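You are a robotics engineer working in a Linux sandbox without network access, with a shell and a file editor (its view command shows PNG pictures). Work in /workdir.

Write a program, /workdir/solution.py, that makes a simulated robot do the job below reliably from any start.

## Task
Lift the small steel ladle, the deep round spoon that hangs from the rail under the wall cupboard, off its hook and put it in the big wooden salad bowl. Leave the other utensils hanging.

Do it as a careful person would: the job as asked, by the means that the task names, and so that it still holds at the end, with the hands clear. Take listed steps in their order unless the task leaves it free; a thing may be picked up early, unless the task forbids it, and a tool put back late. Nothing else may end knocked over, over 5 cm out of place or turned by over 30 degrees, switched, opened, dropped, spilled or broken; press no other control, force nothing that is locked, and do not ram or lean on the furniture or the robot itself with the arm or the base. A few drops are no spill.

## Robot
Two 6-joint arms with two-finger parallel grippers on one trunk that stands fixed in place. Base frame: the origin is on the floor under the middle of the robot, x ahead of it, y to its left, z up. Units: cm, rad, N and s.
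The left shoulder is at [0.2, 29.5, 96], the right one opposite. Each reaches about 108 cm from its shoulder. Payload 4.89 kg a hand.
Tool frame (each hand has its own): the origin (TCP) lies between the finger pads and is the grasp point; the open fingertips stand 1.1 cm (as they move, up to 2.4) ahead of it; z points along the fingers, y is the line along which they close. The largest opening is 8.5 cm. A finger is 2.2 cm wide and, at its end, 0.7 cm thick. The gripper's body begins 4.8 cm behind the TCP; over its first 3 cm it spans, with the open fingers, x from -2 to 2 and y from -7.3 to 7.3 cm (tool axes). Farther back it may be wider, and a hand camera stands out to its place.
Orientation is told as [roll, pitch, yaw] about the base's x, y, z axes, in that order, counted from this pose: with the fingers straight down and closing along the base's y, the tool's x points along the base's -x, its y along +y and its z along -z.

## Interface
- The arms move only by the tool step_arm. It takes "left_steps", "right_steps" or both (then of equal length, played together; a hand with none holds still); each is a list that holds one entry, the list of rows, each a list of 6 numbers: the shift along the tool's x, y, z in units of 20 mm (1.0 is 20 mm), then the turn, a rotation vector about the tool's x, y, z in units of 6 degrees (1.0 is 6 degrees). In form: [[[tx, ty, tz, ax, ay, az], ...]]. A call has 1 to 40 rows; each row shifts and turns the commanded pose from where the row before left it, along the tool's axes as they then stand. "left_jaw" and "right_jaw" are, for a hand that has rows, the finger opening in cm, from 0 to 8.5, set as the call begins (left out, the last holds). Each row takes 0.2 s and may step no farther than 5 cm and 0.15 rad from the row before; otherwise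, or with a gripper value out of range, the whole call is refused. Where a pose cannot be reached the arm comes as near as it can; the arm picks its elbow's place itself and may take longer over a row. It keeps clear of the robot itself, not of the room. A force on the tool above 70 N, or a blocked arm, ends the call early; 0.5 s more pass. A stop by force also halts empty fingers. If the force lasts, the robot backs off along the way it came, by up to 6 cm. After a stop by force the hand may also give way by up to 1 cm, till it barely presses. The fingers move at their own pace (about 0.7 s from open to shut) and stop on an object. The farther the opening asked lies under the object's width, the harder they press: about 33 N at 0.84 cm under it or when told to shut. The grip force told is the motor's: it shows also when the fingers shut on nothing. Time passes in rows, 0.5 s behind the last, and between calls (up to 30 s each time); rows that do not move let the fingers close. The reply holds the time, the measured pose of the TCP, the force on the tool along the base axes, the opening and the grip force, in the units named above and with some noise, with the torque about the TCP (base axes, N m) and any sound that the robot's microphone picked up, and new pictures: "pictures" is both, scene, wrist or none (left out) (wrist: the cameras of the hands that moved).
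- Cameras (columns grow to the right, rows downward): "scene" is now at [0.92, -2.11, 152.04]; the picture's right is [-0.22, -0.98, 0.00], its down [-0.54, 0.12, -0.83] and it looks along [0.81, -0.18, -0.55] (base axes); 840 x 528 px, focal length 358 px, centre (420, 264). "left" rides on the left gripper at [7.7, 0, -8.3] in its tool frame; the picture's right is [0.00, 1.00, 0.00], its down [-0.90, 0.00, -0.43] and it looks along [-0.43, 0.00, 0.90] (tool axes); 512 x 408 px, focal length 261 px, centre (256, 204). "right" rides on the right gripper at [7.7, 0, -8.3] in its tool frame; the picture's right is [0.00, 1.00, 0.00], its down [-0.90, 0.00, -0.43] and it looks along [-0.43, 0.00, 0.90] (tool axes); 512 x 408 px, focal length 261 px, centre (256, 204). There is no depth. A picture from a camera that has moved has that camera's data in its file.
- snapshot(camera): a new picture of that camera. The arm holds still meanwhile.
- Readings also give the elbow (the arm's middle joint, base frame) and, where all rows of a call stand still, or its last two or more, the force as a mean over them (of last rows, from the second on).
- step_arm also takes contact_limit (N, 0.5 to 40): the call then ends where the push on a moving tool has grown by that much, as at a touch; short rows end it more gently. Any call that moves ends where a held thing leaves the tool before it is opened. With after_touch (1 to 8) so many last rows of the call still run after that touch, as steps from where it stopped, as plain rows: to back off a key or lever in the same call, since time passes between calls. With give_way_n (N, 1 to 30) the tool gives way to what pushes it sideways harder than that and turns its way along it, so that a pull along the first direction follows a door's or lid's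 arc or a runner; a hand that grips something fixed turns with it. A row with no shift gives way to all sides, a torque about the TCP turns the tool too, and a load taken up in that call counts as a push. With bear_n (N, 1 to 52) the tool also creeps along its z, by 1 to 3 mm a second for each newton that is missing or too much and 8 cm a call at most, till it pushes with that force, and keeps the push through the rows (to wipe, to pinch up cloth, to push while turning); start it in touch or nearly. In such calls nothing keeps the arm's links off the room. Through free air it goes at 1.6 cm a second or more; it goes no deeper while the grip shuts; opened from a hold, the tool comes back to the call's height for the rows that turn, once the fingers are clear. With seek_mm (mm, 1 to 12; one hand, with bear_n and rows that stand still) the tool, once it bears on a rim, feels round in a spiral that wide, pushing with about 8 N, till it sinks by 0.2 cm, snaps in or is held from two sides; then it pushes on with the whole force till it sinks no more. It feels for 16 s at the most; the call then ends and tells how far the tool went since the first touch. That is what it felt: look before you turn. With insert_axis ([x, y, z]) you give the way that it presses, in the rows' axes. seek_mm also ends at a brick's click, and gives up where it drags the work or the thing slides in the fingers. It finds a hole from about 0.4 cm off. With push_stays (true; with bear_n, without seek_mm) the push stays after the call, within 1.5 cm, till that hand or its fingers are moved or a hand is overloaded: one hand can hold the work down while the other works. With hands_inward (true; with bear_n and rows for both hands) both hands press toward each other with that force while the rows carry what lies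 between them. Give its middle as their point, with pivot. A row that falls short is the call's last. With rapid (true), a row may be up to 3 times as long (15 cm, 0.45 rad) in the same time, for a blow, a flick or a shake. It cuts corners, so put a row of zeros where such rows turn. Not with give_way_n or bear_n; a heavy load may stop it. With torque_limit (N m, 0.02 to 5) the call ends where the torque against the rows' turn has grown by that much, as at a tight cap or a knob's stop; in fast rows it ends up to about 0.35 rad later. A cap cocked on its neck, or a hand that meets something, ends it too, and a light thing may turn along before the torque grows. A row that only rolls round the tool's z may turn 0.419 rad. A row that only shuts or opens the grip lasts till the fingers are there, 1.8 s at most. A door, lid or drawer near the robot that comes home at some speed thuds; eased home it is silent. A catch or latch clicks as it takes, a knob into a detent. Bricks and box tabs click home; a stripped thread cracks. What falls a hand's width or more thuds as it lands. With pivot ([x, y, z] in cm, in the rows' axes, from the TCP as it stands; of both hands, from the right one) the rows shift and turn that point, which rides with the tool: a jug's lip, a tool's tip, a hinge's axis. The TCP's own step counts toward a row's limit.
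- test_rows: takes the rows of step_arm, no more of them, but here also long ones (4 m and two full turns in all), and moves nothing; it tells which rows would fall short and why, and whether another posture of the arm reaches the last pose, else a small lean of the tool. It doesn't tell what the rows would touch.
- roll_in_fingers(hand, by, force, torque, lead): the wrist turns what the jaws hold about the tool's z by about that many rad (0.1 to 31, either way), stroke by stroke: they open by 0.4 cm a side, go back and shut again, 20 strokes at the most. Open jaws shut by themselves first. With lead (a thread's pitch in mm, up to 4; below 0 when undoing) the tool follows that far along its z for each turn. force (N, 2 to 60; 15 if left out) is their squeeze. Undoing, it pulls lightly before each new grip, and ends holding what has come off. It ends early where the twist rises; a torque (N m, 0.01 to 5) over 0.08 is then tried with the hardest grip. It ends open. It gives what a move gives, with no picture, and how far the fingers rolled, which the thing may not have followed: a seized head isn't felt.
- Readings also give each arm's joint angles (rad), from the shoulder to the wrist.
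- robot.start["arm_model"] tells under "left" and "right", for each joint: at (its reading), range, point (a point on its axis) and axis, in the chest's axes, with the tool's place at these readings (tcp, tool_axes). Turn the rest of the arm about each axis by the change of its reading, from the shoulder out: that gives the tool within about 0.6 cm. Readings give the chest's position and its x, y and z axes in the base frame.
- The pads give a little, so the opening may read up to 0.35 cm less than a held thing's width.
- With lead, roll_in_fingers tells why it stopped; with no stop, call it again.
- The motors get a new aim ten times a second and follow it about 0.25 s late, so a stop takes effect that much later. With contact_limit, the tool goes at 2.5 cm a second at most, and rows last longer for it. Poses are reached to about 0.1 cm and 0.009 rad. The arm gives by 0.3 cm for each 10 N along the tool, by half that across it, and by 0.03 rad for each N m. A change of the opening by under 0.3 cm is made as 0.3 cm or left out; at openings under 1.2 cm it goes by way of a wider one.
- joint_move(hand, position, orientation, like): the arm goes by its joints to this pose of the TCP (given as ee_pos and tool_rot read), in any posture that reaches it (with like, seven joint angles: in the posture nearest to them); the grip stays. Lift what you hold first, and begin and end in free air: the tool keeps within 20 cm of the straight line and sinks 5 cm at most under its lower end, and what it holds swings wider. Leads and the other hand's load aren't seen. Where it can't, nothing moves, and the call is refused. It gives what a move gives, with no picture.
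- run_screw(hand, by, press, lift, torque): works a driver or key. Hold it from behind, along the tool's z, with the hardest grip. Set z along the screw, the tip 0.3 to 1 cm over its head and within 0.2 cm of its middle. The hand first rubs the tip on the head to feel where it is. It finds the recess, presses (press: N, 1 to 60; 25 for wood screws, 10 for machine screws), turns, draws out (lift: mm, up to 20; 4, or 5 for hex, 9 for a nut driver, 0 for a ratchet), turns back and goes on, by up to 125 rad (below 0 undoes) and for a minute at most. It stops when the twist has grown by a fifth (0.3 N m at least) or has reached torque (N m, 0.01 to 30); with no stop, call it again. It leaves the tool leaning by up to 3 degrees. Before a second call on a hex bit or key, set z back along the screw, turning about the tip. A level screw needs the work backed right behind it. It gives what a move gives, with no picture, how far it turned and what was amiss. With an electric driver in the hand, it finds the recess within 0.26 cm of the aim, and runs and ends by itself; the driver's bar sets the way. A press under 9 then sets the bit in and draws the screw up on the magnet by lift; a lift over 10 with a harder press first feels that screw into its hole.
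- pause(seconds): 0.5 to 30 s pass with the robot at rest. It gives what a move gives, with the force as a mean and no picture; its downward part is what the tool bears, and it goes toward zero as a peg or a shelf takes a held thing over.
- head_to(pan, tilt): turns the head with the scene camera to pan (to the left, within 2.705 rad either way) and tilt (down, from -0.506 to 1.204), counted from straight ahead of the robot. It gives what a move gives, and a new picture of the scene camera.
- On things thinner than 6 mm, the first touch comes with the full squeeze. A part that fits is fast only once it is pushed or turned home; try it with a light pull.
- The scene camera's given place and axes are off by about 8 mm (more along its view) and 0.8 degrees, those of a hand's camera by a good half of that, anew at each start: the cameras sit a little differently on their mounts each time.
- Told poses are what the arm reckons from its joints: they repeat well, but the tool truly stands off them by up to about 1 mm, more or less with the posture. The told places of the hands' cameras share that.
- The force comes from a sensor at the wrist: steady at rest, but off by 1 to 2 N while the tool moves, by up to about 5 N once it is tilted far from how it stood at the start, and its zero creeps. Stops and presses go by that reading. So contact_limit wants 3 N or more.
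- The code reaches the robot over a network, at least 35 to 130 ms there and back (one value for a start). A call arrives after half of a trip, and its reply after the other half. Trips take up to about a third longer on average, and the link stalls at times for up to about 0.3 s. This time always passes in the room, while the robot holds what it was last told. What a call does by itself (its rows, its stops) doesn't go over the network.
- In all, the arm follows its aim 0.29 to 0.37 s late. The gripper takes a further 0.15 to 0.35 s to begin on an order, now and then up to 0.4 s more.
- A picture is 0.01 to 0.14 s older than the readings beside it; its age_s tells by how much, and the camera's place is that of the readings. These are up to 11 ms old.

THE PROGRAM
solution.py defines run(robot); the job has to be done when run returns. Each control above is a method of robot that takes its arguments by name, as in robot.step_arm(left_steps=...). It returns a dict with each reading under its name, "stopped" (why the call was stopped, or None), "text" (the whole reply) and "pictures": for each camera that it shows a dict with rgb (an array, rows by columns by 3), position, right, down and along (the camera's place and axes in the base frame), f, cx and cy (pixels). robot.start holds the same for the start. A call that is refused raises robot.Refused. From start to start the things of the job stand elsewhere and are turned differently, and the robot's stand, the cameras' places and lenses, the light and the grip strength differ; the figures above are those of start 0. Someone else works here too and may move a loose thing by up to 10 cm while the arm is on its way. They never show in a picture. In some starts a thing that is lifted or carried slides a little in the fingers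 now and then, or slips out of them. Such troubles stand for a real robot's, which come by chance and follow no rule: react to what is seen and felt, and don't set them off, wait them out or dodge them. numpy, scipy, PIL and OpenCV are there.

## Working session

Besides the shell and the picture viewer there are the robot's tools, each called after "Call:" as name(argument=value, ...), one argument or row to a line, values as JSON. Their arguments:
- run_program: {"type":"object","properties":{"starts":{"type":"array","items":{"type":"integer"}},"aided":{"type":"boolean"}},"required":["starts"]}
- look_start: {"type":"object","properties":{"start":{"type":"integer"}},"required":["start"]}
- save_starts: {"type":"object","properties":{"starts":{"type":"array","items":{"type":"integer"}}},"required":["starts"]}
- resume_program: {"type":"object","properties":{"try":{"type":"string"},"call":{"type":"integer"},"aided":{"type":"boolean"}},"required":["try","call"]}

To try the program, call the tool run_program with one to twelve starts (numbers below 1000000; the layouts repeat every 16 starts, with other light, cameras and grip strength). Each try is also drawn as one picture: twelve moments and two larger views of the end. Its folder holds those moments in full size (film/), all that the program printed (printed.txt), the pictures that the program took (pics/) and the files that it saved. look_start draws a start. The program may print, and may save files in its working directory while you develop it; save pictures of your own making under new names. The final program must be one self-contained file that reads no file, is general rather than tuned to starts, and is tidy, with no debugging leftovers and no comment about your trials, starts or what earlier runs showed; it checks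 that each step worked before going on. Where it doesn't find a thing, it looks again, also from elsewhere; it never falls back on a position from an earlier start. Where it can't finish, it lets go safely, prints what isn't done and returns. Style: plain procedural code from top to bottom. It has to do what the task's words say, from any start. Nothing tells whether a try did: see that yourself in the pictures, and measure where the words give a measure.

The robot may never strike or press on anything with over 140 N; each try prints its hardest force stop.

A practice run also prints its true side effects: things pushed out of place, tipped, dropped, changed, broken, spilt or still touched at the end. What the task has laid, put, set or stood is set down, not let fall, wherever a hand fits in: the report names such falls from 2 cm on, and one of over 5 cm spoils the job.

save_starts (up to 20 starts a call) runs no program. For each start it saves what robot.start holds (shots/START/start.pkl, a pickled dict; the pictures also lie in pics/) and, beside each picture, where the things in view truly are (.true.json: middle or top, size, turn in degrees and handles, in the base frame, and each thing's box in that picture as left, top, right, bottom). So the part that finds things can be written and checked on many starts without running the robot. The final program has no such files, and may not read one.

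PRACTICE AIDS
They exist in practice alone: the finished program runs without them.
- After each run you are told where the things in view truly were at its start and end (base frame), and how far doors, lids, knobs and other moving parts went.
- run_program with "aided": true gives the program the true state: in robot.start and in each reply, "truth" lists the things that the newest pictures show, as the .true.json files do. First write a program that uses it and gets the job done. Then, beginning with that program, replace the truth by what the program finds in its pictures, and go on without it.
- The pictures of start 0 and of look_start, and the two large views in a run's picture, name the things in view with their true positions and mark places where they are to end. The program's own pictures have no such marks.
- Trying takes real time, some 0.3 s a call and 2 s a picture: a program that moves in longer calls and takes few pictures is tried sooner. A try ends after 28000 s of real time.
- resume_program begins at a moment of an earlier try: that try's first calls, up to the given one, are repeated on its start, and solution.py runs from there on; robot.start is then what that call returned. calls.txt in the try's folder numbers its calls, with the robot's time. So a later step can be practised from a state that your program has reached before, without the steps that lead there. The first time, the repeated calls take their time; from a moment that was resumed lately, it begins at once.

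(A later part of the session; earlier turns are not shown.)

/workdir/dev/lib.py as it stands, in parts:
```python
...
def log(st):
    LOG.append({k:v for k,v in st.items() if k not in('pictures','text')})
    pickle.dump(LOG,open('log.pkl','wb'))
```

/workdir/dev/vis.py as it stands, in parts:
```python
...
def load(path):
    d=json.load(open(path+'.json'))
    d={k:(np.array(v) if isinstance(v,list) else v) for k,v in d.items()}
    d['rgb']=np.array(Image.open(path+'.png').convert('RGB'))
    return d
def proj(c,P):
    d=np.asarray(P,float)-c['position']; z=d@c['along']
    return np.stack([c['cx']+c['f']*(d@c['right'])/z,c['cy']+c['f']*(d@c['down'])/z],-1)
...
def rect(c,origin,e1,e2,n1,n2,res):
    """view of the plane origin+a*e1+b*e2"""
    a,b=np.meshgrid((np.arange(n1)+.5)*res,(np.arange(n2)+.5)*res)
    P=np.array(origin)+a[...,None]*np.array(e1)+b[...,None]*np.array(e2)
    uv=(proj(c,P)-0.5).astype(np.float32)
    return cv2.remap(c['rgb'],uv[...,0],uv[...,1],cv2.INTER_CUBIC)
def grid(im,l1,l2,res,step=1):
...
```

```bash
cd /workdir; ls runs/007_start3/pics | grep png | tr '\n' ' '; python3 -c "
from PIL import Image
M=Image.new('RGB',(1536,1224))
for j,(r,k) in enumerate([(3,6),(3,7),(3,8),(3,15),(3,16),(3,17),(3,19),(3,21)]):
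    M.paste(Image.open(f'runs/007_start{r}/pics/{k:03d}_left.png').rotate(180),(512*(j%3),408*(j//3)))
M.paste(Image.open('runs/007_start3/pics/016_scene.png').crop((130,60,642,468)),(1024,816))
M.save('dev/z.png')
"
```

```text
000_left.png 000_right.png 000_scene.png 003_scene.png 006_left.png 008_left.png 009_left.png 010_left.png 011_left.png 015_left.png 015_scene.png 017_left.png 017_scene.png 018_left.png 018_scene.png 019_left.png 019_scene.png 021_left.png 023_left.png 024_left.png 025_scene.png Traceback (most recent call last):
  File "<string>", line 5, in <module>
    M.paste(Image.open(f'runs/007_start{r}/pics/{k:03d}_left.png').rotate(180),(512*(j%3),408*(j//3)))
            ~~~~~~~~~~^^^^^^^^^^^^^^^^^^^^^^^^^^^^^^^^^^^^^^^^^^^^
    fp = builtins.open(filename, "rb")
FileNotFoundError: [Errno 2] No such file or directory: 'runs/007_start3/pics/007_left.png'
```

View /workdir/dev/z.png

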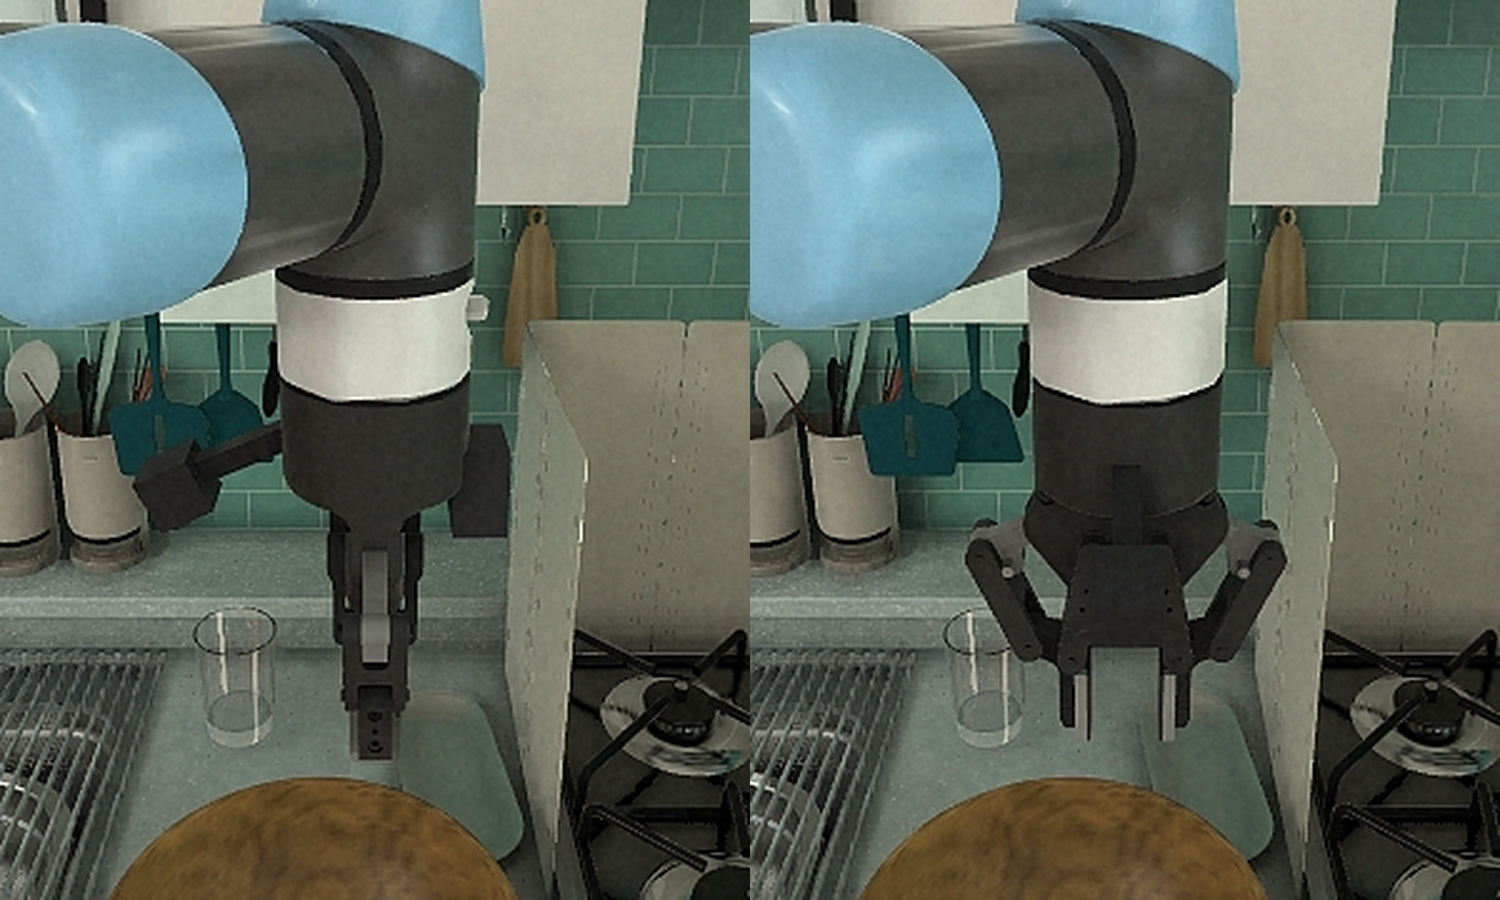

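```bash
cd /workdir; python3 -c "
from PIL import Image
M=Image.new('RGB',(1536,1224))
for j,k in enumerate([6,8,9,17,18,19,21,24]):
    M.paste(Image.open(f'runs/007_start3/pics/{k:03d}_left.png').rotate(180),(512*(j%3),408*(j//3)))
M.paste(Image.open('runs/007_start3/pics/018_scene.png').crop((130,100,642,508)),(1024,816))
M.save('dev/z.png')
"
```

```text
(no output)
```

View /workdir/dev/z.png

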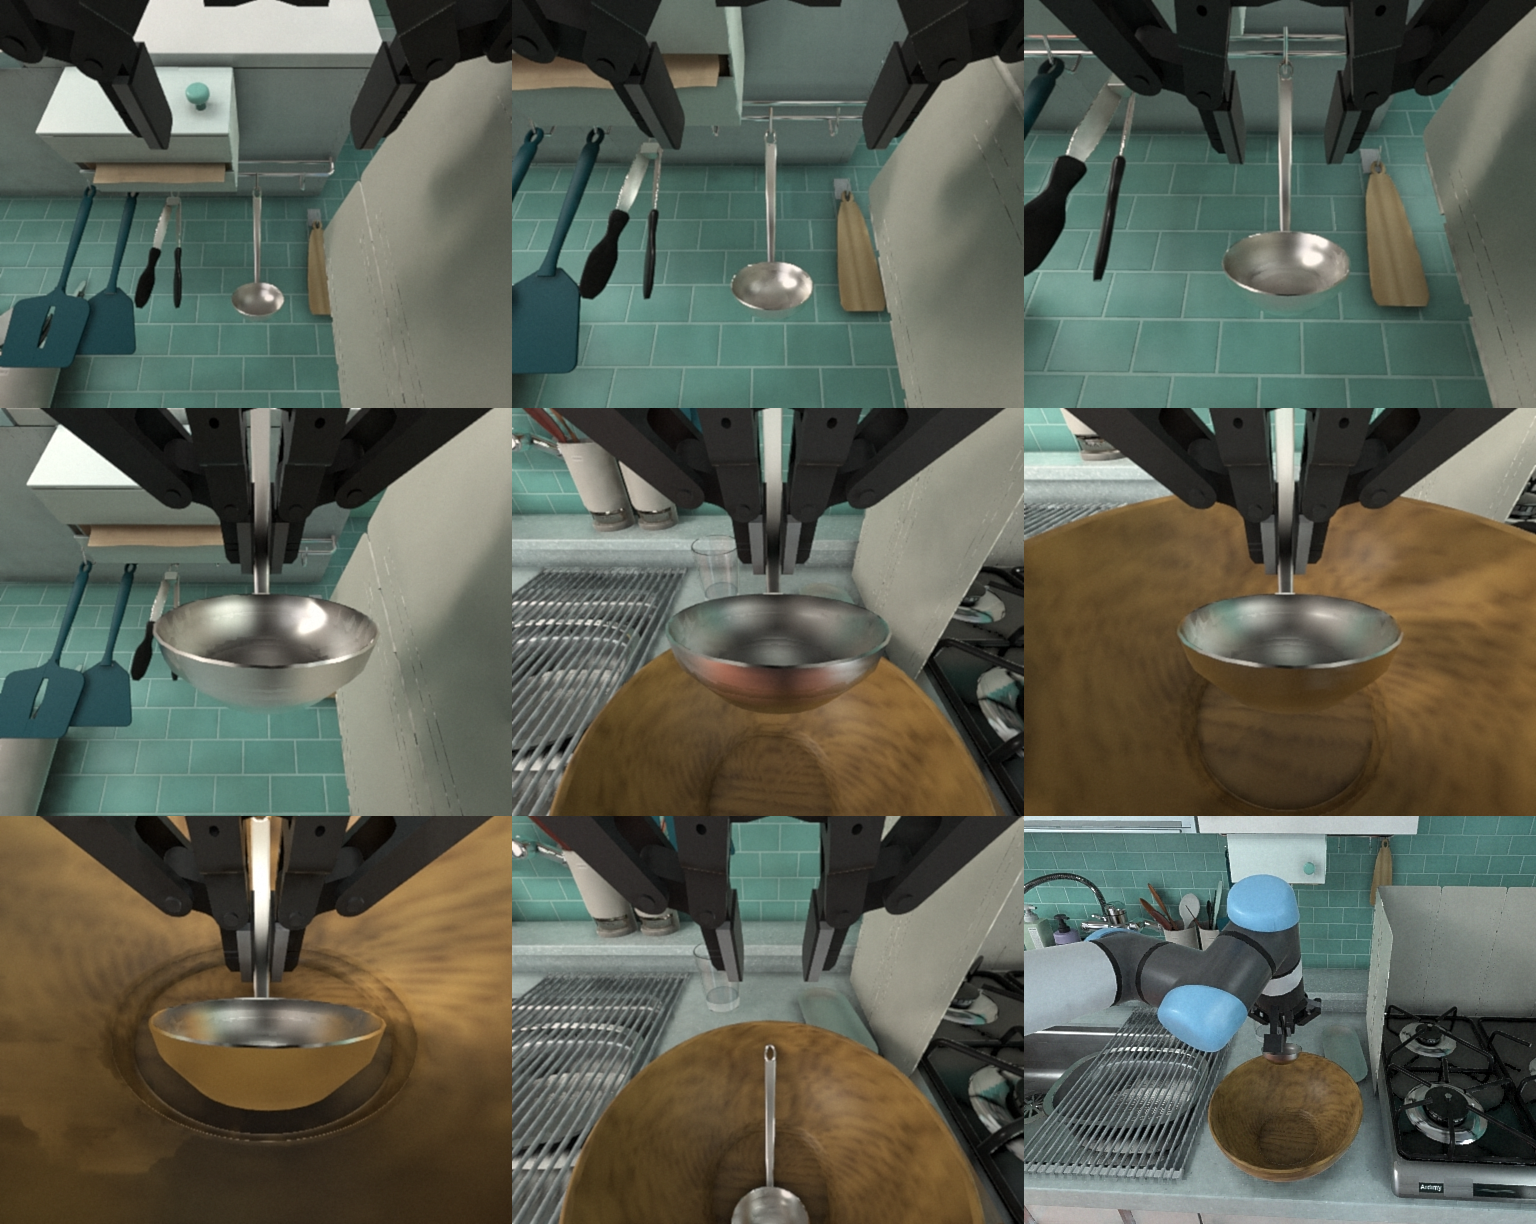

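```bash
cd /workdir/dev; cat > t.py <<'EOF'
from vis import *
import glob
from scipy import ndimage as ndi
from scipy.optimize import minimize
def toolcam(): 
    a=np.array([-0.4307,0,0.9025]); return dict(position=np.array([7.7,0,-8.3]),right=np.array([0,1.,0]),down=np.array([-0.9025,0,-0.4307]),along=a,f=261.4,cx=256.,cy=204.)
def edges(w,tip):
    E=[]
    for s in(-1,1):
        y=s*w/2
        E+=[([-1.1,y,tip-3.4],[-1.1,y,tip]),([-1.1,y,tip],[1.1,y,tip]),([1.1,y,tip],[1.1,y+s*.7,tip])]
    return np.array(E)
c=toolcam()
out=[]
for f in ['../runs/007_start3/pics/006_left','../runs/007_start5/pics/006_left','../runs/002_start4/pics/003_left']:
    im=load(f)['rgb']
    im=(255*(im/255.)**.6).astype(np.uint8)
    I=Image.fromarray(im).resize((2048,1632),Image.BICUBIC);D=ImageDraw.Draw(I)
    for a,b in edges(8.5,1.1): D.line([*(proj(c,a)*4),*(proj(c,b)*4)],fill=(255,0,0))
    out.append(np.hstack([np.array(I.crop((440,980,760,1480))),np.array(I.crop((1290,980,1480,1480)))]))
Image.fromarray(np.hstack(out)).save('z.png')
EOF
python3 t.py
```

```text
(no output)
```

View /workdir/dev/z.png

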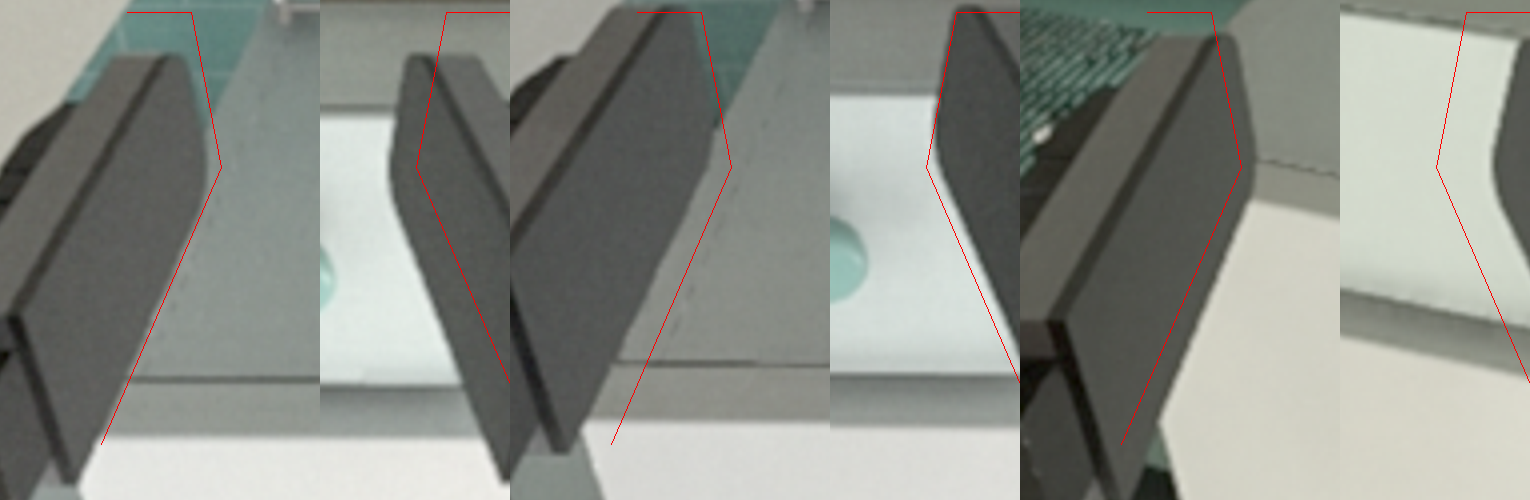

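```bash
cd /workdir/dev; cat > per.py <<'EOF'
import cv2, numpy as np
from scipy.spatial.transform import Rotation
DOWN=np.diag([-1.,1,-1])
def project(pic, points):
    d = points - pic["position"]
    depth = np.maximum(d @ pic["along"], 0.5)
    return np.stack([pic["cx"] + pic["f"] * (d @ pic["right"]) / depth,
                     pic["cy"] + pic["f"] * (d @ pic["down"]) / depth], -1)
def sample(image, uv):
    flat = (uv.reshape(-1, uv.shape[-2], 2) - 0.5).astype(np.float32)
    out = cv2.remap(image, flat, None, cv2.INTER_LINEAR, borderMode=cv2.BORDER_CONSTANT)
    return out.reshape(uv.shape[:-1] + image.shape[2:])
def slopes(pic, blur):
    img = cv2.GaussianBlur(np.log(pic["rgb"].astype(np.float32) + 20), (0, 0), blur)
    return [cv2.Sobel(img, -1, a, 1 - a) * (blur / 3) for a in (1, 0)]
def across(pic, grads, pts, ahead):
    uv = project(pic, pts)
    t = project(pic, ahead) - uv
    t /= np.linalg.norm(t, axis=-1, keepdims=True) + 1e-9
    gx, gy = (sample(g, uv) for g in grads)
    return gx * t[..., 1:] - gy * t[..., :1], gx * t[..., :1] + gy * t[..., 1:]
def edge_match(pic, grads, pts, ahead, soft=0.15):
    n, t = across(pic, grads, pts, ahead)
    n, t = np.linalg.norm(n, axis=-1), np.linalg.norm(t, axis=-1)
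    return (n - t) / (n + t + soft)
def climb(score, x, spread, rounds=14, n=200):
    rng = np.random.default_rng(0)
    x, spread = np.array(x, float), np.array(spread, float)
    cov = np.diag(spread ** 2)
    for _ in range(rounds):
        trial = np.vstack([x, rng.multivariate_normal(x, cov, n)])
        value = score(trial)
        elite = trial[np.argsort(-value)[:n // 10]]
        d = elite - elite[0]
        x, cov = elite[0], 0.3 * cov + 0.7 * d.T @ d / len(d)
    return x, value.max()
def polyline(corners, n):
    corners = np.array(corners, float)
    s = np.r_[0, np.cumsum(np.linalg.norm(np.diff(corners, axis=0), axis=1))]
    at = (np.arange(n) + 0.5) / n * s[-1]
    return np.array([[np.interp(at + e, s, c) for c in corners.T] for e in (0, 0.01)]).transpose(0, 2, 1)
def pad_outline(w,tip):
    parts=[]
    for s in (-1,1):
        y=s*w/2
        for c,n in (([[-1.1,y,tip-3.3],[-1.1,y,tip-.3]],12),([[-.8,y,tip],[.8,y,tip]],8),([[1.1,y+s*.15,tip],[1.1,y+s*.65,tip]],8)):
            parts.append(polyline(c[::s],n))
    return np.concatenate(parts,1)
def camera_shift(pic,p,R,w=8.5,tip=1.1):
    pts=pad_outline(w,tip)@R.T+p
    x=np.zeros(3)
    for blur,spread in((3,.4),(1,.1)):
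        g=slopes(pic,blur)
        def score(X):
            n,t=across(pic,g,*(pts[:,None]-(X@R.T)[None,:,None]))
            n=n.mean(-1);t=abs(t.mean(-1))
            return ((n-t)/(abs(n)+t+.3)).mean(-1)
        x,v=climb(score,x,[spread]*3,n=400)
    return x,v
EOF
cat > t.py <<'EOF'
from vis import *
from per import *
import glob,pickle,time
def toolpose(c):
    R=np.c_[-0.9025*c['down']-0.4307*c['along'],c['right'],-0.4307*c['down']+0.9025*c['along']]
    return c['position']-R@[7.7,0,-8.3],R
X=[]
for d in sorted(glob.glob('../runs/00[2367]_*')):
    fs=sorted(glob.glob(d+'/pics/*_left.png'))[:3]
    o=[]
    for f in fs:
        c=load(f[:-4]); t=time.time(); x,v=camera_shift(c,*toolpose(c)); o.append('%s %.2f'%(x,v))
    X.append(x);print(d,*o)
print(np.mean(X,0),np.std(X,0),time.time()-t)
EOF
python3 t.py
```

```text
../runs/002_start4 [-0.32 -0.37  0.34] 0.33 [-0.26 -0.39  0.45] 0.44 [-0.15 -0.38  0.59] 0.40
../runs/003_start4 [-0.32 -0.37  0.34] 0.33 [-0.28 -0.39  0.44] 0.41 [-0.15 -0.38  0.59] 0.39
../runs/006_start0 [ 0.35  0.52 -0.55] 0.30 [ 0.42  0.52 -0.33] 0.35 [ 0.47  0.52 -0.45] 0.38
../runs/006_start1 [-0.02 -0.12 -0.36] 0.33 [ 0.13 -0.12 -0.24] 0.45 [ 0.15 -0.12 -0.25] 0.39
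../runs/006_start2 [-0.29 -0.27  0.86] 0.31 [-0.22 -0.28  1.38] 0.31 [-0.25 -0.3   1.04] 0.34
../runs/007_start16 [ 0.13 -0.16  0.53] 0.42 [ 0.21 -0.15  0.65] 0.38 [ 0.1  -0.15  0.44] 0.38
../runs/007_start18 [ 0.33 -0.14 -0.61] 0.33 [ 0.3  -0.15 -0.63] 0.44 [ 0.32 -0.14 -0.66] 0.38
../runs/007_start3 [ 0.43  0.26 -0.13] 0.34 [0.48 0.28 0.1 ] 0.41 [ 0.59  0.26 -0.09] 0.36
../runs/007_start5 [-0.46  0.08  0.09] 0.30 [-0.36  0.12  0.41] 0.39 [-0.43  0.09  0.06] 0.42
../runs/007_start6 [0.23 0.21 0.05] 0.33 [0.29 0.24 0.25] 0.42 [0.36 0.21 0.11] 0.36
../runs/007_start7 [-0.19  0.13 -0.44] 0.29 [-0.22  0.12 -0.49] 0.41 [-0.12  0.13 -0.4 ] 0.36
../runs/007_start8 [-0.06 -0.02  0.34] 0.35 [-0.01  0.01  0.54] 0.45 [ 0.06 -0.01  0.41] 0.38
../runs/007_start9 [ 0.39 -0.26 -0.29] 0.39 [ 0.52 -0.26 -0.05] 0.41 [ 0.54 -0.27 -0.1 ] 0.37
[ 0.11 -0.04  0.1 ] [0.31 0.26 0.47] 0.10176348686218262
```

```bash
cd /workdir/dev; cat >> vis.py <<'EOF'
def toolpose(c):
    R=np.c_[-0.9025*c['down']-0.4307*c['along'],c['right'],-0.4307*c['down']+0.9025*c['along']]
    return c['position']-R@[7.7,0,-8.3],R
EOF
cat > t.py <<'EOF'
from vis import *
from per import *
import glob,pickle,time
out=[]
for k in (7,9):
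  fs=sorted(glob.glob('../runs/006_start2/pics/*_left.png'))[1:3]
for f in fs+sorted(glob.glob('../runs/007_start5/pics/*_left.png'))[1:3]:
    c=load(f[:-4]); p,R=toolpose(c); x,v=camera_shift(c,p,R); print(x,v)
    im=(255*(c['rgb']/255.)**.6).astype(np.uint8)
    I=Image.fromarray(im).resize((2048,1632),Image.BICUBIC);D=ImageDraw.Draw(I)
    for u,v in proj(c,pad_outline(8.5,1.1)[0]@R.T+p-R@x)*4: D.ellipse([u-1,v-1,u+1,v+1],fill=(255,0,0))
    out.append(np.hstack([np.array(I.crop((480,960,740,1440))),np.array(I.crop((1290,960,1560,1440)))]))
Image.fromarray(np.vstack([np.hstack(out[:2]),np.hstack(out[2:])])).save('z.png')
EOF
python3 t.py
```

```text
[-0.22 -0.28  1.38] 0.31360817867442786
[-0.25 -0.3   1.04] 0.34105466242011795
[-0.36  0.12  0.41] 0.3860269952584865
[-0.43  0.09  0.06] 0.4187899422373253
```

View /workdir/dev/z.png

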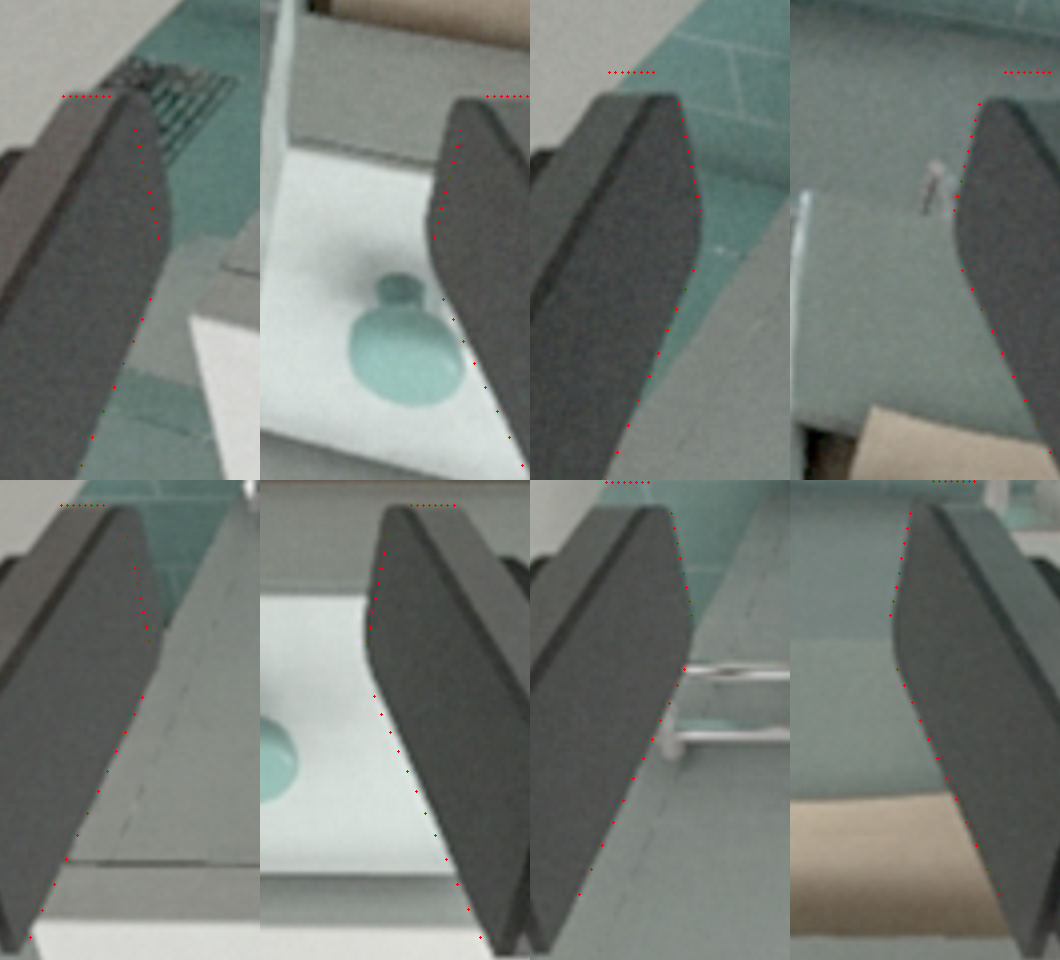

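```bash
cd /workdir/dev; cat > t.py <<'EOF'
from vis import *
import per
from per import *
import glob,pickle,time
def mk(a,b):
  def pad_outline(w,tip):
    parts=[]
    for s in (-1,1):
        y=s*w/2
        for c,n in (([[-a,y,tip-3.2],[-a,y,tip-.4]],12),([[-.6,y,tip],[.6,y,tip]],10),([[b,y+s*.12,tip],[b,y+s*.6,tip]],8)):
            parts.append(polyline(c[::s],n))
    return np.concatenate(parts,1)
  return pad_outline
runs=[sorted(glob.glob(d+'/pics/*_left.png'))[:3] for d in sorted(glob.glob('../runs/00[267]_*'))]
C=[[load(f[:-4]) for f in fs] for fs in runs]
for a,b in [(1.1,1.0),(1.1,.9),(1.1,.8),(1.1,.7),(1,.9),(1,1.0),(.95,.95)]:
    per.pad_outline=mk(a,b)
    r=[[camera_shift(c,*toolpose(c)) for c in cs] for cs in C]
    X=np.array([[x for x,v in q] for q in r]);V=np.array([[v for x,v in q] for q in r])
    print(a,b,'mean',X.mean((0,1)),'std',X.mean(1).std(0),'within',X.std(1).mean(0),'score %.3f'%V.mean())
EOF
python3 t.py
```

```text
1.1 1.0 mean [ 0.09 -0.01  0.02] std [0.29 0.25 0.48] within [0.06 0.01 0.06] score 0.412
1.1 0.9 mean [ 0.08 -0.01  0.01] std [0.28 0.25 0.48] within [0.03 0.   0.04] score 0.434
1.1 0.8 mean [ 0.06 -0.01 -0.01] std [0.29 0.25 0.47] within [0.02 0.   0.04] score 0.451
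1.1 0.7 mean [ 0.02 -0.02 -0.06] std [0.28 0.25 0.48] within [0.03 0.01 0.04] score 0.443
1 0.9 mean [ 0.16 -0.01 -0.01] std [0.28 0.25 0.47] within [0.02 0.   0.04] score 0.451
1 1.0 mean [ 0.19 -0.01  0.01] std [0.28 0.25 0.48] within [0.02 0.01 0.04] score 0.433
0.95 0.95 mean [ 0.21 -0.01 -0.02] std [0.29 0.25 0.47] within [0.02 0.   0.04] score 0.451
```

```bash
cd /workdir/dev; python3 - <<'EOF'
s=open('per.py').read()
s=s.replace("(([[-1.1,y,tip-3.3],[-1.1,y,tip-.3]],12),([[-.8,y,tip],[.8,y,tip]],8),([[1.1,y+s*.15,tip],[1.1,y+s*.65,tip]],8))","(([[-.95,y,tip-3.2],[-.95,y,tip-.4]],12),([[-.6,y,tip],[.6,y,tip]],10),([[.95,y+s*.12,tip],[.95,y+s*.6,tip]],8))")
open('per.py','w').write(s)
EOF
cat > t.py <<'EOF'
from vis import *
from per import *
import glob,pickle,time,json
def rim(X):
    a=np.linspace(0,2*np.pi,60,endpoint=False)
    Rm=Rotation.from_euler('yz',np.c_[-X[:,4],X[:,5]],degrees=True).as_matrix()
    return [np.einsum('kij,nj->kni',Rm,np.c_[np.cos(a+e),np.sin(a+e),0*a])*X[:,3,None,None]+X[:,None,:3] for e in(0,.003)]
res=[]
for d in sorted(glob.glob('../runs/00[267]_*')):
    s=int(d.split('start')[1])%16
    L=np.array(json.load(open(f'../shots/{s}/pics/000_scene.true.json'))['things'][0]['centre'])
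    cs=[load(f[:-4]) for f in sorted(glob.glob(d+'/pics/*_left.png'))[1:(6 if '002' in d else 5)]]
    sh=np.mean([camera_shift(c,*toolpose(c))[0] for c in cs[:2]],0)
    for c in cs: c['position']=c['position']+toolpose(c)[1]@sh
    x=np.r_[L+[-.46,0,-6.06],3.3,42,0]
    for blur,sp in((3,1),(1.5,.3),(.8,.1)):
        G=[slopes(c,blur) for c in cs]
        x,v=climb(lambda X:sum(edge_match(c,g,*rim(X),soft=.5).mean(-1) for c,g in zip(cs,G)),x,np.array([.3,.2,.3,.05,2,2])*sp,rounds=20)
    res.append(np.r_[x[:3]-L,x[3:]]); print(d,sh,res[-1],'%.2f'%(v/len(cs)))
    if '002' in d:
        out=[]
        for k in [3,4]:
            im=rect(cs[k],[89,-4.8,136],[1,0,0],[0,0,-1],360,960,0.025)
            out.append(grid(im,(89,1),(136,-1),0.025))
        for k in [2]:
            im=rect(cs[k],[93.8,-.8,136],[0,-1,0],[0,0,-1],320,960,0.025)
            out.append(grid(im,(-.8,-1),(136,-1),0.025))
        Image.fromarray(np.hstack(out)).save('z.png')
print(np.mean(res,0),np.std(res,0))
EOF
python3 t.py
```

```text
../runs/002_start4 [-0.13 -0.39  0.43] [-0.1   0.03 -6.51  3.22 43.85  0.28] 0.28
../runs/006_start0 [ 0.48  0.52 -0.59] [-0.06 -0.1  -6.4   3.3  42.56 -0.69] 0.29
../runs/006_start1 [ 0.16 -0.12 -0.41] [-0.04 -0.01 -6.32  3.26 42.1   0.56] 0.31
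../runs/006_start2 [-0.11 -0.31  1.06] [ 0.38  0.1  -6.25  3.3  43.46  1.68] 0.26
../runs/007_start16 [ 0.24 -0.15  0.45] [-0.15 -0.03 -6.45  3.22 42.58  1.71] 0.34
../runs/007_start18 [ 0.45 -0.13 -0.64] [ 0.03 -0.17 -6.48  3.28 42.13  0.53] 0.28
../runs/007_start3 [ 0.57  0.25 -0.22] [ 0.13 -0.08 -6.27  3.3  42.01  1.22] 0.31
../runs/007_start5 [-0.29  0.08  0.09] [ 0.15 -0.01 -6.25  3.27 42.53  0.63] 0.31
../runs/007_start6 [ 0.36  0.21 -0.02] [-0.06 -0.04 -6.36  3.27 42.5   1.3 ] 0.32
../runs/007_start7 [-0.05  0.13 -0.46] [ 0.58  0.   -6.22  3.33 45.24 -0.39] 0.32
../runs/007_start8 [ 0.07 -0.02  0.29] [ 0.16  0.02 -6.42  3.28 43.7   0.2 ] 0.30
../runs/007_start9 [ 0.56 -0.26 -0.27] [ 0.52  0.02 -6.22  3.37 43.77 -0.35] 0.30
[ 0.13 -0.02 -6.35  3.28 43.04  0.56] [0.23 0.07 0.1  0.04 0.93 0.77]
```

View /workdir/dev/z.png

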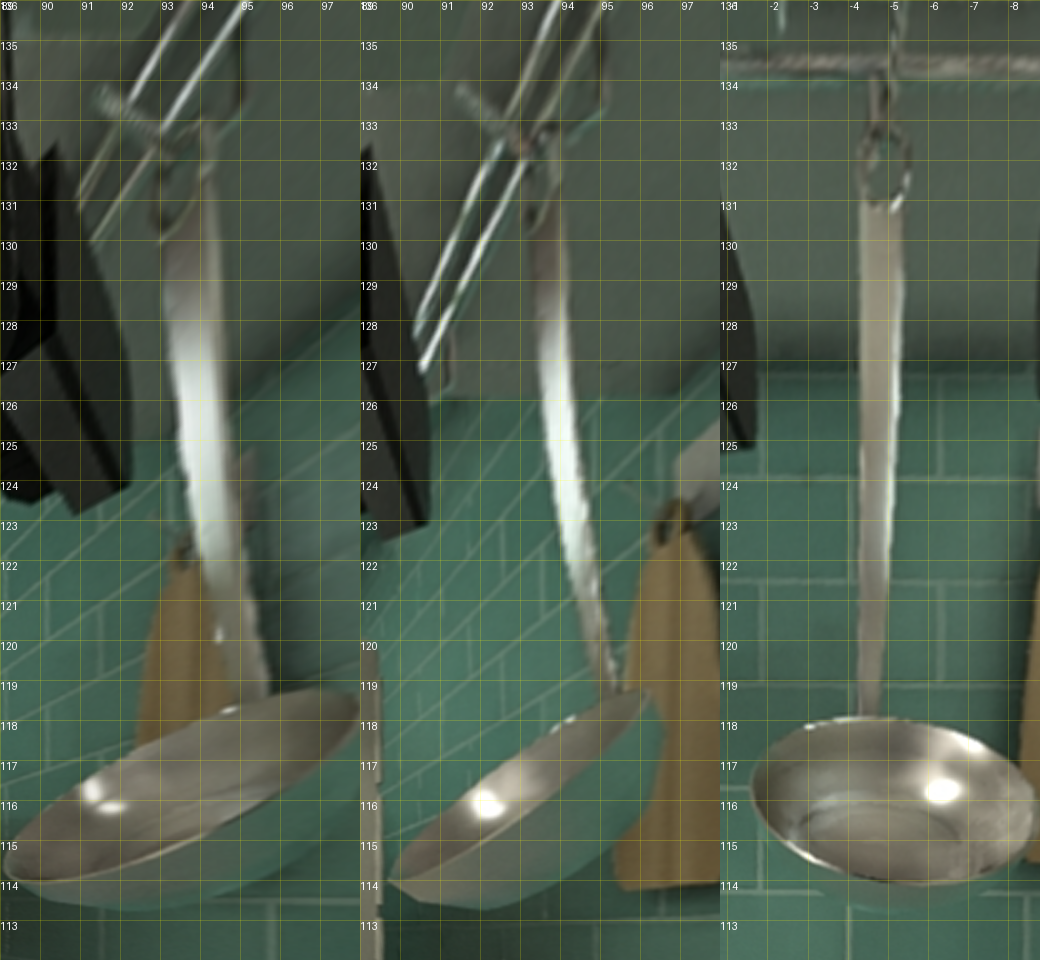

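```bash
cd /workdir/dev; cat >> per.py <<'EOF'
def circle(radius,n):
    a=np.linspace(0,2*np.pi,n,endpoint=False)
    return np.array([np.c_[np.cos(a+e),np.sin(a+e),0*a]*radius for e in (0,0.003)])
HANDLE=np.array([[2.4,0.27,2.4],[2.0,0.35,4.75],[1.55,0.44,7.25],[1.2,0.54,10.75],[1.0,0.55,14.25]])
RIM=circle(3.28,40)@Rotation.from_euler('y',-43,degrees=True).as_matrix().T
EDGES=[polyline(HANDLE*[1,s,1],16) for s in (1,-1)]
RING=circle(1,12)[...,[2,0,1]]*[0,.6,1.0]+[.9,0,15.35]
LADLE=np.concatenate([RIM,*EDGES,RING],1)
def placed(shape,p,R):
    return np.einsum('kij,enj->ekni',R,shape)+p[None,:,None]
def ladle_match(pic,grads,p,R,soft=.15):
    m=edge_match(pic,grads,*placed(LADLE,p,R),soft=soft)
    rim,left,right,ring=(np.maximum(a.mean(-1),0.01) for a in np.split(m,[40,56,72],-1))
    return rim**.45*(left*right)**.25*(ring+.1)**.05
def rays(pic,uv):
    d=pic['along']+(uv[...,:1]-pic['cx'])/pic['f']*pic['right']+(uv[...,1:]-pic['cy'])/pic['f']*pic['down']
    return d/np.linalg.norm(d,axis=-1,keepdims=True)
def turned(v): return Rotation.from_rotvec(v).as_matrix()
def peaks(points,value,apart,n):
    out=[]
    value=value.copy()
    for _ in range(n):
        i=value.argmax(); out.append(i); value[np.linalg.norm(points-points[i],axis=-1)<apart]=-1
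    return out
def search_hanging(pic):
    h,w=pic['rgb'].shape[:2]
    uv=np.stack(np.meshgrid(np.arange(0,w,2.),np.arange(0,h,2.)),-1).reshape(-1,2)
    d=rays(pic,uv); d=d[d[:,0]>0.3]
    P=np.concatenate([pic['position']+d*(x-pic['position'][0])/d[:,:1] for x in range(72,112,8)])
    P=P[(abs(P[:,1])<45)&(abs(P[:,2]-118)<16)]
    g=slopes(pic,1.2)
    v=np.concatenate([ladle_match(pic,g,q,np.eye(3)[None]) for q in np.array_split(P,len(P)//4000+1)])
    g=slopes(pic,0.8); out=[]
    for i in peaks(project(pic,P),v,12,6):
        r=P[i]-pic['position']; r/=np.linalg.norm(r)
        B=np.array([r,pic['right'],pic['down']])
        x,s=climb(lambda X:ladle_match(pic,g,P[i]+X@B,np.eye(3)[None]),[0,0,0],[5,.3,.3],rounds=10)
        out.append((s,P[i]+x@B,v[i]))
    return sorted(out,key=lambda a:-a[0])
EOF
cat > t.py <<'EOF'
from vis import *
from per import *
import glob,pickle,time,json
fs=[(f'../shots/{s}/pics/000_scene',s) for s in range(16)]+[(d+'/pics/003_scene',int(d.split('start')[1])%16) for d in sorted(glob.glob('../runs/00[67]_*'))]
for f,s in fs:
    L=np.array(json.load(open(f'../shots/{s}/pics/000_scene.true.json'))['things'][0]['centre'])+[.1,0,-6.35]
    t=time.time();r=search_hanging(load(f))
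    print(f[3:18],'%.2f (%.2f)'%(r[0][0],r[0][2]),r[0][1]-L,'next %.2f'%r[1][0],r[1][1]-L,'%.1fs'%(time.time()-t))
EOF
python3 t.py
```

```text
shots/0/pics/00 0.38 (0.33) [-8.45  2.6   1.52] next 0.38 [-2.28 33.21 17.36] 1.1s
shots/1/pics/00 0.45 (0.42) [-1.65  0.69  0.45] next 0.38 [-5.95 30.52 -8.56] 1.1s
shots/2/pics/00 0.41 (0.40) [-19.99  20.59   3.08] next 0.40 [-4.39 -0.74 -0.94] 1.0s
shots/3/pics/00 0.41 (0.36) [ 4.47 -0.76 -0.22] next 0.39 [-19.17  31.52  -0.15] 1.3s
shots/4/pics/00 0.40 (0.34) [-5.47  0.32  2.12] next 0.31 [ 12.72 -31.08  -5.9 ] 1.4s
shots/5/pics/00 0.36 (0.34) [ 0.1   0.98 -0.12] next 0.31 [13.15  4.75  1.33] 1.3s
shots/6/pics/00 0.43 (0.39) [-2.81  0.65  1.11] next 0.29 [10.59  4.81  2.81] 1.2s
shots/7/pics/00 0.43 (0.42) [-2.92 -0.07  0.93] next 0.36 [-16.17  22.01   3.48] 1.6s
shots/8/pics/00 0.45 (0.46) [-22.96  20.64   6.62] next 0.34 [-13.05  27.99  -4.01] 1.7s
shots/9/pics/00 0.37 (0.38) [-4.55  0.22  1.57] next 0.34 [ 17.42 -28.18  -3.8 ] 1.1s
shots/10/pics/0 0.44 (0.41) [-2.67 -0.11  0.56] next 0.35 [-19.43  23.66  -2.1 ] 1.5s
shots/11/pics/0 0.37 (0.36) [-3.6  -1.33  1.61] next 0.32 [ 32.97 -34.78  -8.62] 1.3s
shots/12/pics/0 0.42 (0.42) [-2.72 -0.77  2.11] next 0.37 [-18.54  20.82   5.39] 1.2s
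shots/13/pics/0 0.39 (0.38) [ 2.5  -1.34  0.19] next 0.37 [24.89 25.14 -4.88] 1.0s
shots/14/pics/0 0.41 (0.39) [ 0.92  0.64 -2.11] next 0.33 [20.17  4.68 -3.19] 1.3s
shots/15/pics/0 0.45 (0.44) [-15.39  24.66  -1.41] next 0.36 [-2.19 -1.18  2.22] 1.1sTraceback (most recent call last):
  File "/workdir/dev/t.py", line 7, in <module>
    t=time.time();r=search_hanging(load(f))
                                   ~~~~^^^
  File "/workdir/dev/vis.py", line 5, in load
    d=json.load(open(path+'.json'))
                ~~~~^^^^^^^^^^^^^^
FileNotFoundError: [Errno 2] No such file or directory: '../runs/006_start0/pics/003_scene.json'
```

```bash
cd /workdir/dev; ls ../runs/006_start0/pics | head -12 | tr '\n' ' '; cat >> per.py <<'EOF'
def colourfulness(pic):
    rgb=cv2.GaussianBlur(pic['rgb'].astype(np.float32),(0,0),0.7)
    return np.ptp(rgb,axis=-1)/(rgb.max(-1)+25)
TILT=Rotation.from_euler('y',-43,degrees=True).as_matrix()
SPINE=polyline(HANDLE[:4]*[1,0,1],10)[0][1:]
INSIDE=np.r_[circle(2.7,20)[0]@TILT.T,SPINE,SPINE]
OUTSIDE=np.r_[circle(3.9,20)[0]@TILT.T,SPINE+[0,1,0],SPINE-[0,1,0]]
def steel_match(pic,sat,p,R):
    i,o=(sample(sat,project(pic,q)) for q in placed(np.array([INSIDE,OUTSIDE]),p,R))
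    m=np.clip((o-i)/0.15,-1,1)
    cup,left,right=(np.maximum(a.mean(-1),0.01) for a in np.split(m,[20,29],-1))
    return cup**.5*(left*right)**.25
def search_hanging(pic):
    h,w=pic['rgb'].shape[:2]
    uv=np.stack(np.meshgrid(np.arange(0,w,2.),np.arange(0,h,2.)),-1).reshape(-1,2)
    d=rays(pic,uv); d=d[d[:,0]>0.3]
    P=np.concatenate([pic['position']+d*(x-pic['position'][0])/d[:,:1] for x in range(72,116,8)])
    P=P[(abs(P[:,1])<45)&(abs(P[:,2]-118)<16)]
    sat=colourfulness(pic); I=np.eye(3)[None]
    v=np.concatenate([steel_match(pic,sat,q,I) for q in np.array_split(P,len(P)//4000+1)])
    g=slopes(pic,0.8); out=[]
    for i in peaks(project(pic,P),v,16,4):
        r=P[i]-pic['position']; r/=np.linalg.norm(r)
        B=np.array([r,pic['right'],pic['down']])
        x,s=climb(lambda X:ladle_match(pic,g,P[i]+X@B,I,.4)*steel_match(pic,sat,P[i]+X@B,I),[0,0,0],[5,.3,.3],rounds=10)
        out.append((s,P[i]+x@B,v[i]))
    return sorted(out,key=lambda a:-a[0])
EOF
sed -i "s#(d+'/pics/003_scene'#(sorted(glob.glob(d+'/pics/*scene.png'))[1][:-4]#" t.py; python3 t.py
```

```text
000_left.json 000_left.png 000_right.json 000_right.png 000_scene.json 000_scene.png 004_scene.json 004_scene.png 011_left.json 011_left.png 013_left.json 013_left.png shots/0/pics/00 0.11 (0.46) [-9.24  2.58  1.74] next 0.03 [-9.46 26.49 -7.74] 0.5s
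shots/1/pics/00 0.31 (0.97) [-1.13  0.69  0.26] next 0.05 [ -1.01 -11.7    6.56] 0.5s
shots/2/pics/00 0.07 (0.27) [-4.53 -0.72 -0.75] next 0.06 [-15.09  26.48  -5.58] 0.4s
shots/3/pics/00 0.28 (0.98) [ 4.72 -0.78 -0.29] next 0.04 [ -1.24 -13.31   8.24] 0.5s
shots/4/pics/00 0.18 (0.79) [-5.81  0.33  2.22] next 0.05 [22.83 30.29 -7.49] 0.5s
shots/5/pics/00 0.23 (0.98) [ 0.5   1.   -0.26] next 0.05 [ 59.89  25.04 -21.52] 0.5s
shots/6/pics/00 0.28 (0.97) [-2.62  0.64  1.03] next 0.05 [ 45.23  23.79 -16.2 ] 0.4s
shots/7/pics/00 0.28 (0.99) [-2.84 -0.07  0.91] next 0.09 [ 16.95  37.77 -13.8 ] 0.5s
shots/8/pics/00 0.20 (0.98) [-0.52  0.79  0.29] next 0.05 [  1.01 -11.91   6.22] 0.5s
shots/9/pics/00 0.24 (0.98) [-2.73  0.1   1.21] next 0.05 [ 17.26 -15.77   1.63] 0.4s
shots/10/pics/0 0.29 (0.99) [ 0.4   0.06 -0.71] next 0.05 [ 52.93  25.   -19.54] 0.5s
shots/11/pics/0 0.22 (0.94) [-3.19 -1.33  1.5 ] next 0.05 [  0.2  -13.93   6.66] 0.5s
shots/12/pics/0 0.25 (0.92) [-2.7  -0.77  2.11] next 0.05 [ -1.52 -13.23   7.87] 0.4s
shots/13/pics/0 0.25 (0.97) [ 2.34 -1.32  0.23] next 0.14 [25.71 -3.23 -7.61] 0.4s
shots/14/pics/0 0.19 (0.74) [-2.08  0.66 -1.1 ] next 0.05 [ 61.97  25.2  -26.03] 0.4s
shots/15/pics/0 0.22 (0.95) [-2.06 -1.18  2.18] next 0.05 [ -5.43 -12.88   8.97] 0.4s
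runs/006_start0 0.10 (0.46) [-8.77  2.31  1.33] next 0.04 [-8.04 26.56 -8.71] 0.4s
runs/006_start1 0.30 (0.97) [ 0.84  0.69 -0.95] next 0.07 [ 18.2   40.22 -15.61] 0.5s
runs/006_start2 0.19 (0.94) [-8.7  -0.47  1.26] next 0.05 [  5.85 -14.61   2.35] 0.4s
runs/007_start1 0.25 (0.94) [-6.99 -1.47  3.98] next 0.05 [ 10.85 -16.19   4.82] 0.5s
runs/007_start1 0.24 (0.96) [ 0.09  0.49 -0.64] next 0.04 [  5.35 -12.84   3.9 ] 0.4s
runs/007_start3 0.26 (0.98) [-1.05 -0.87  1.86] next 0.04 [  0.88 -13.5    7.43] 0.4s
runs/007_start5 0.25 (0.96) [-0.34  0.86  0.18] next 0.05 [ 54.4   23.77 -19.97] 0.5s
runs/007_start6 0.26 (0.91) [-3.86  0.31  1.32] next 0.04 [-20.98  21.    -0.23] 0.4s
runs/007_start7 0.26 (0.98) [-5.15 -0.11  2.27] next 0.08 [ 11.63  35.99 -11.16] 0.4s
runs/007_start8 0.24 (0.99) [-0.4   0.76  0.83] next 0.05 [ 44.23 -17.97  -6.13] 0.4s
runs/007_start9 0.25 (0.95) [-1.09 -0.08  0.26] next 0.05 [  4.45 -13.27   4.73] 0.4s
```

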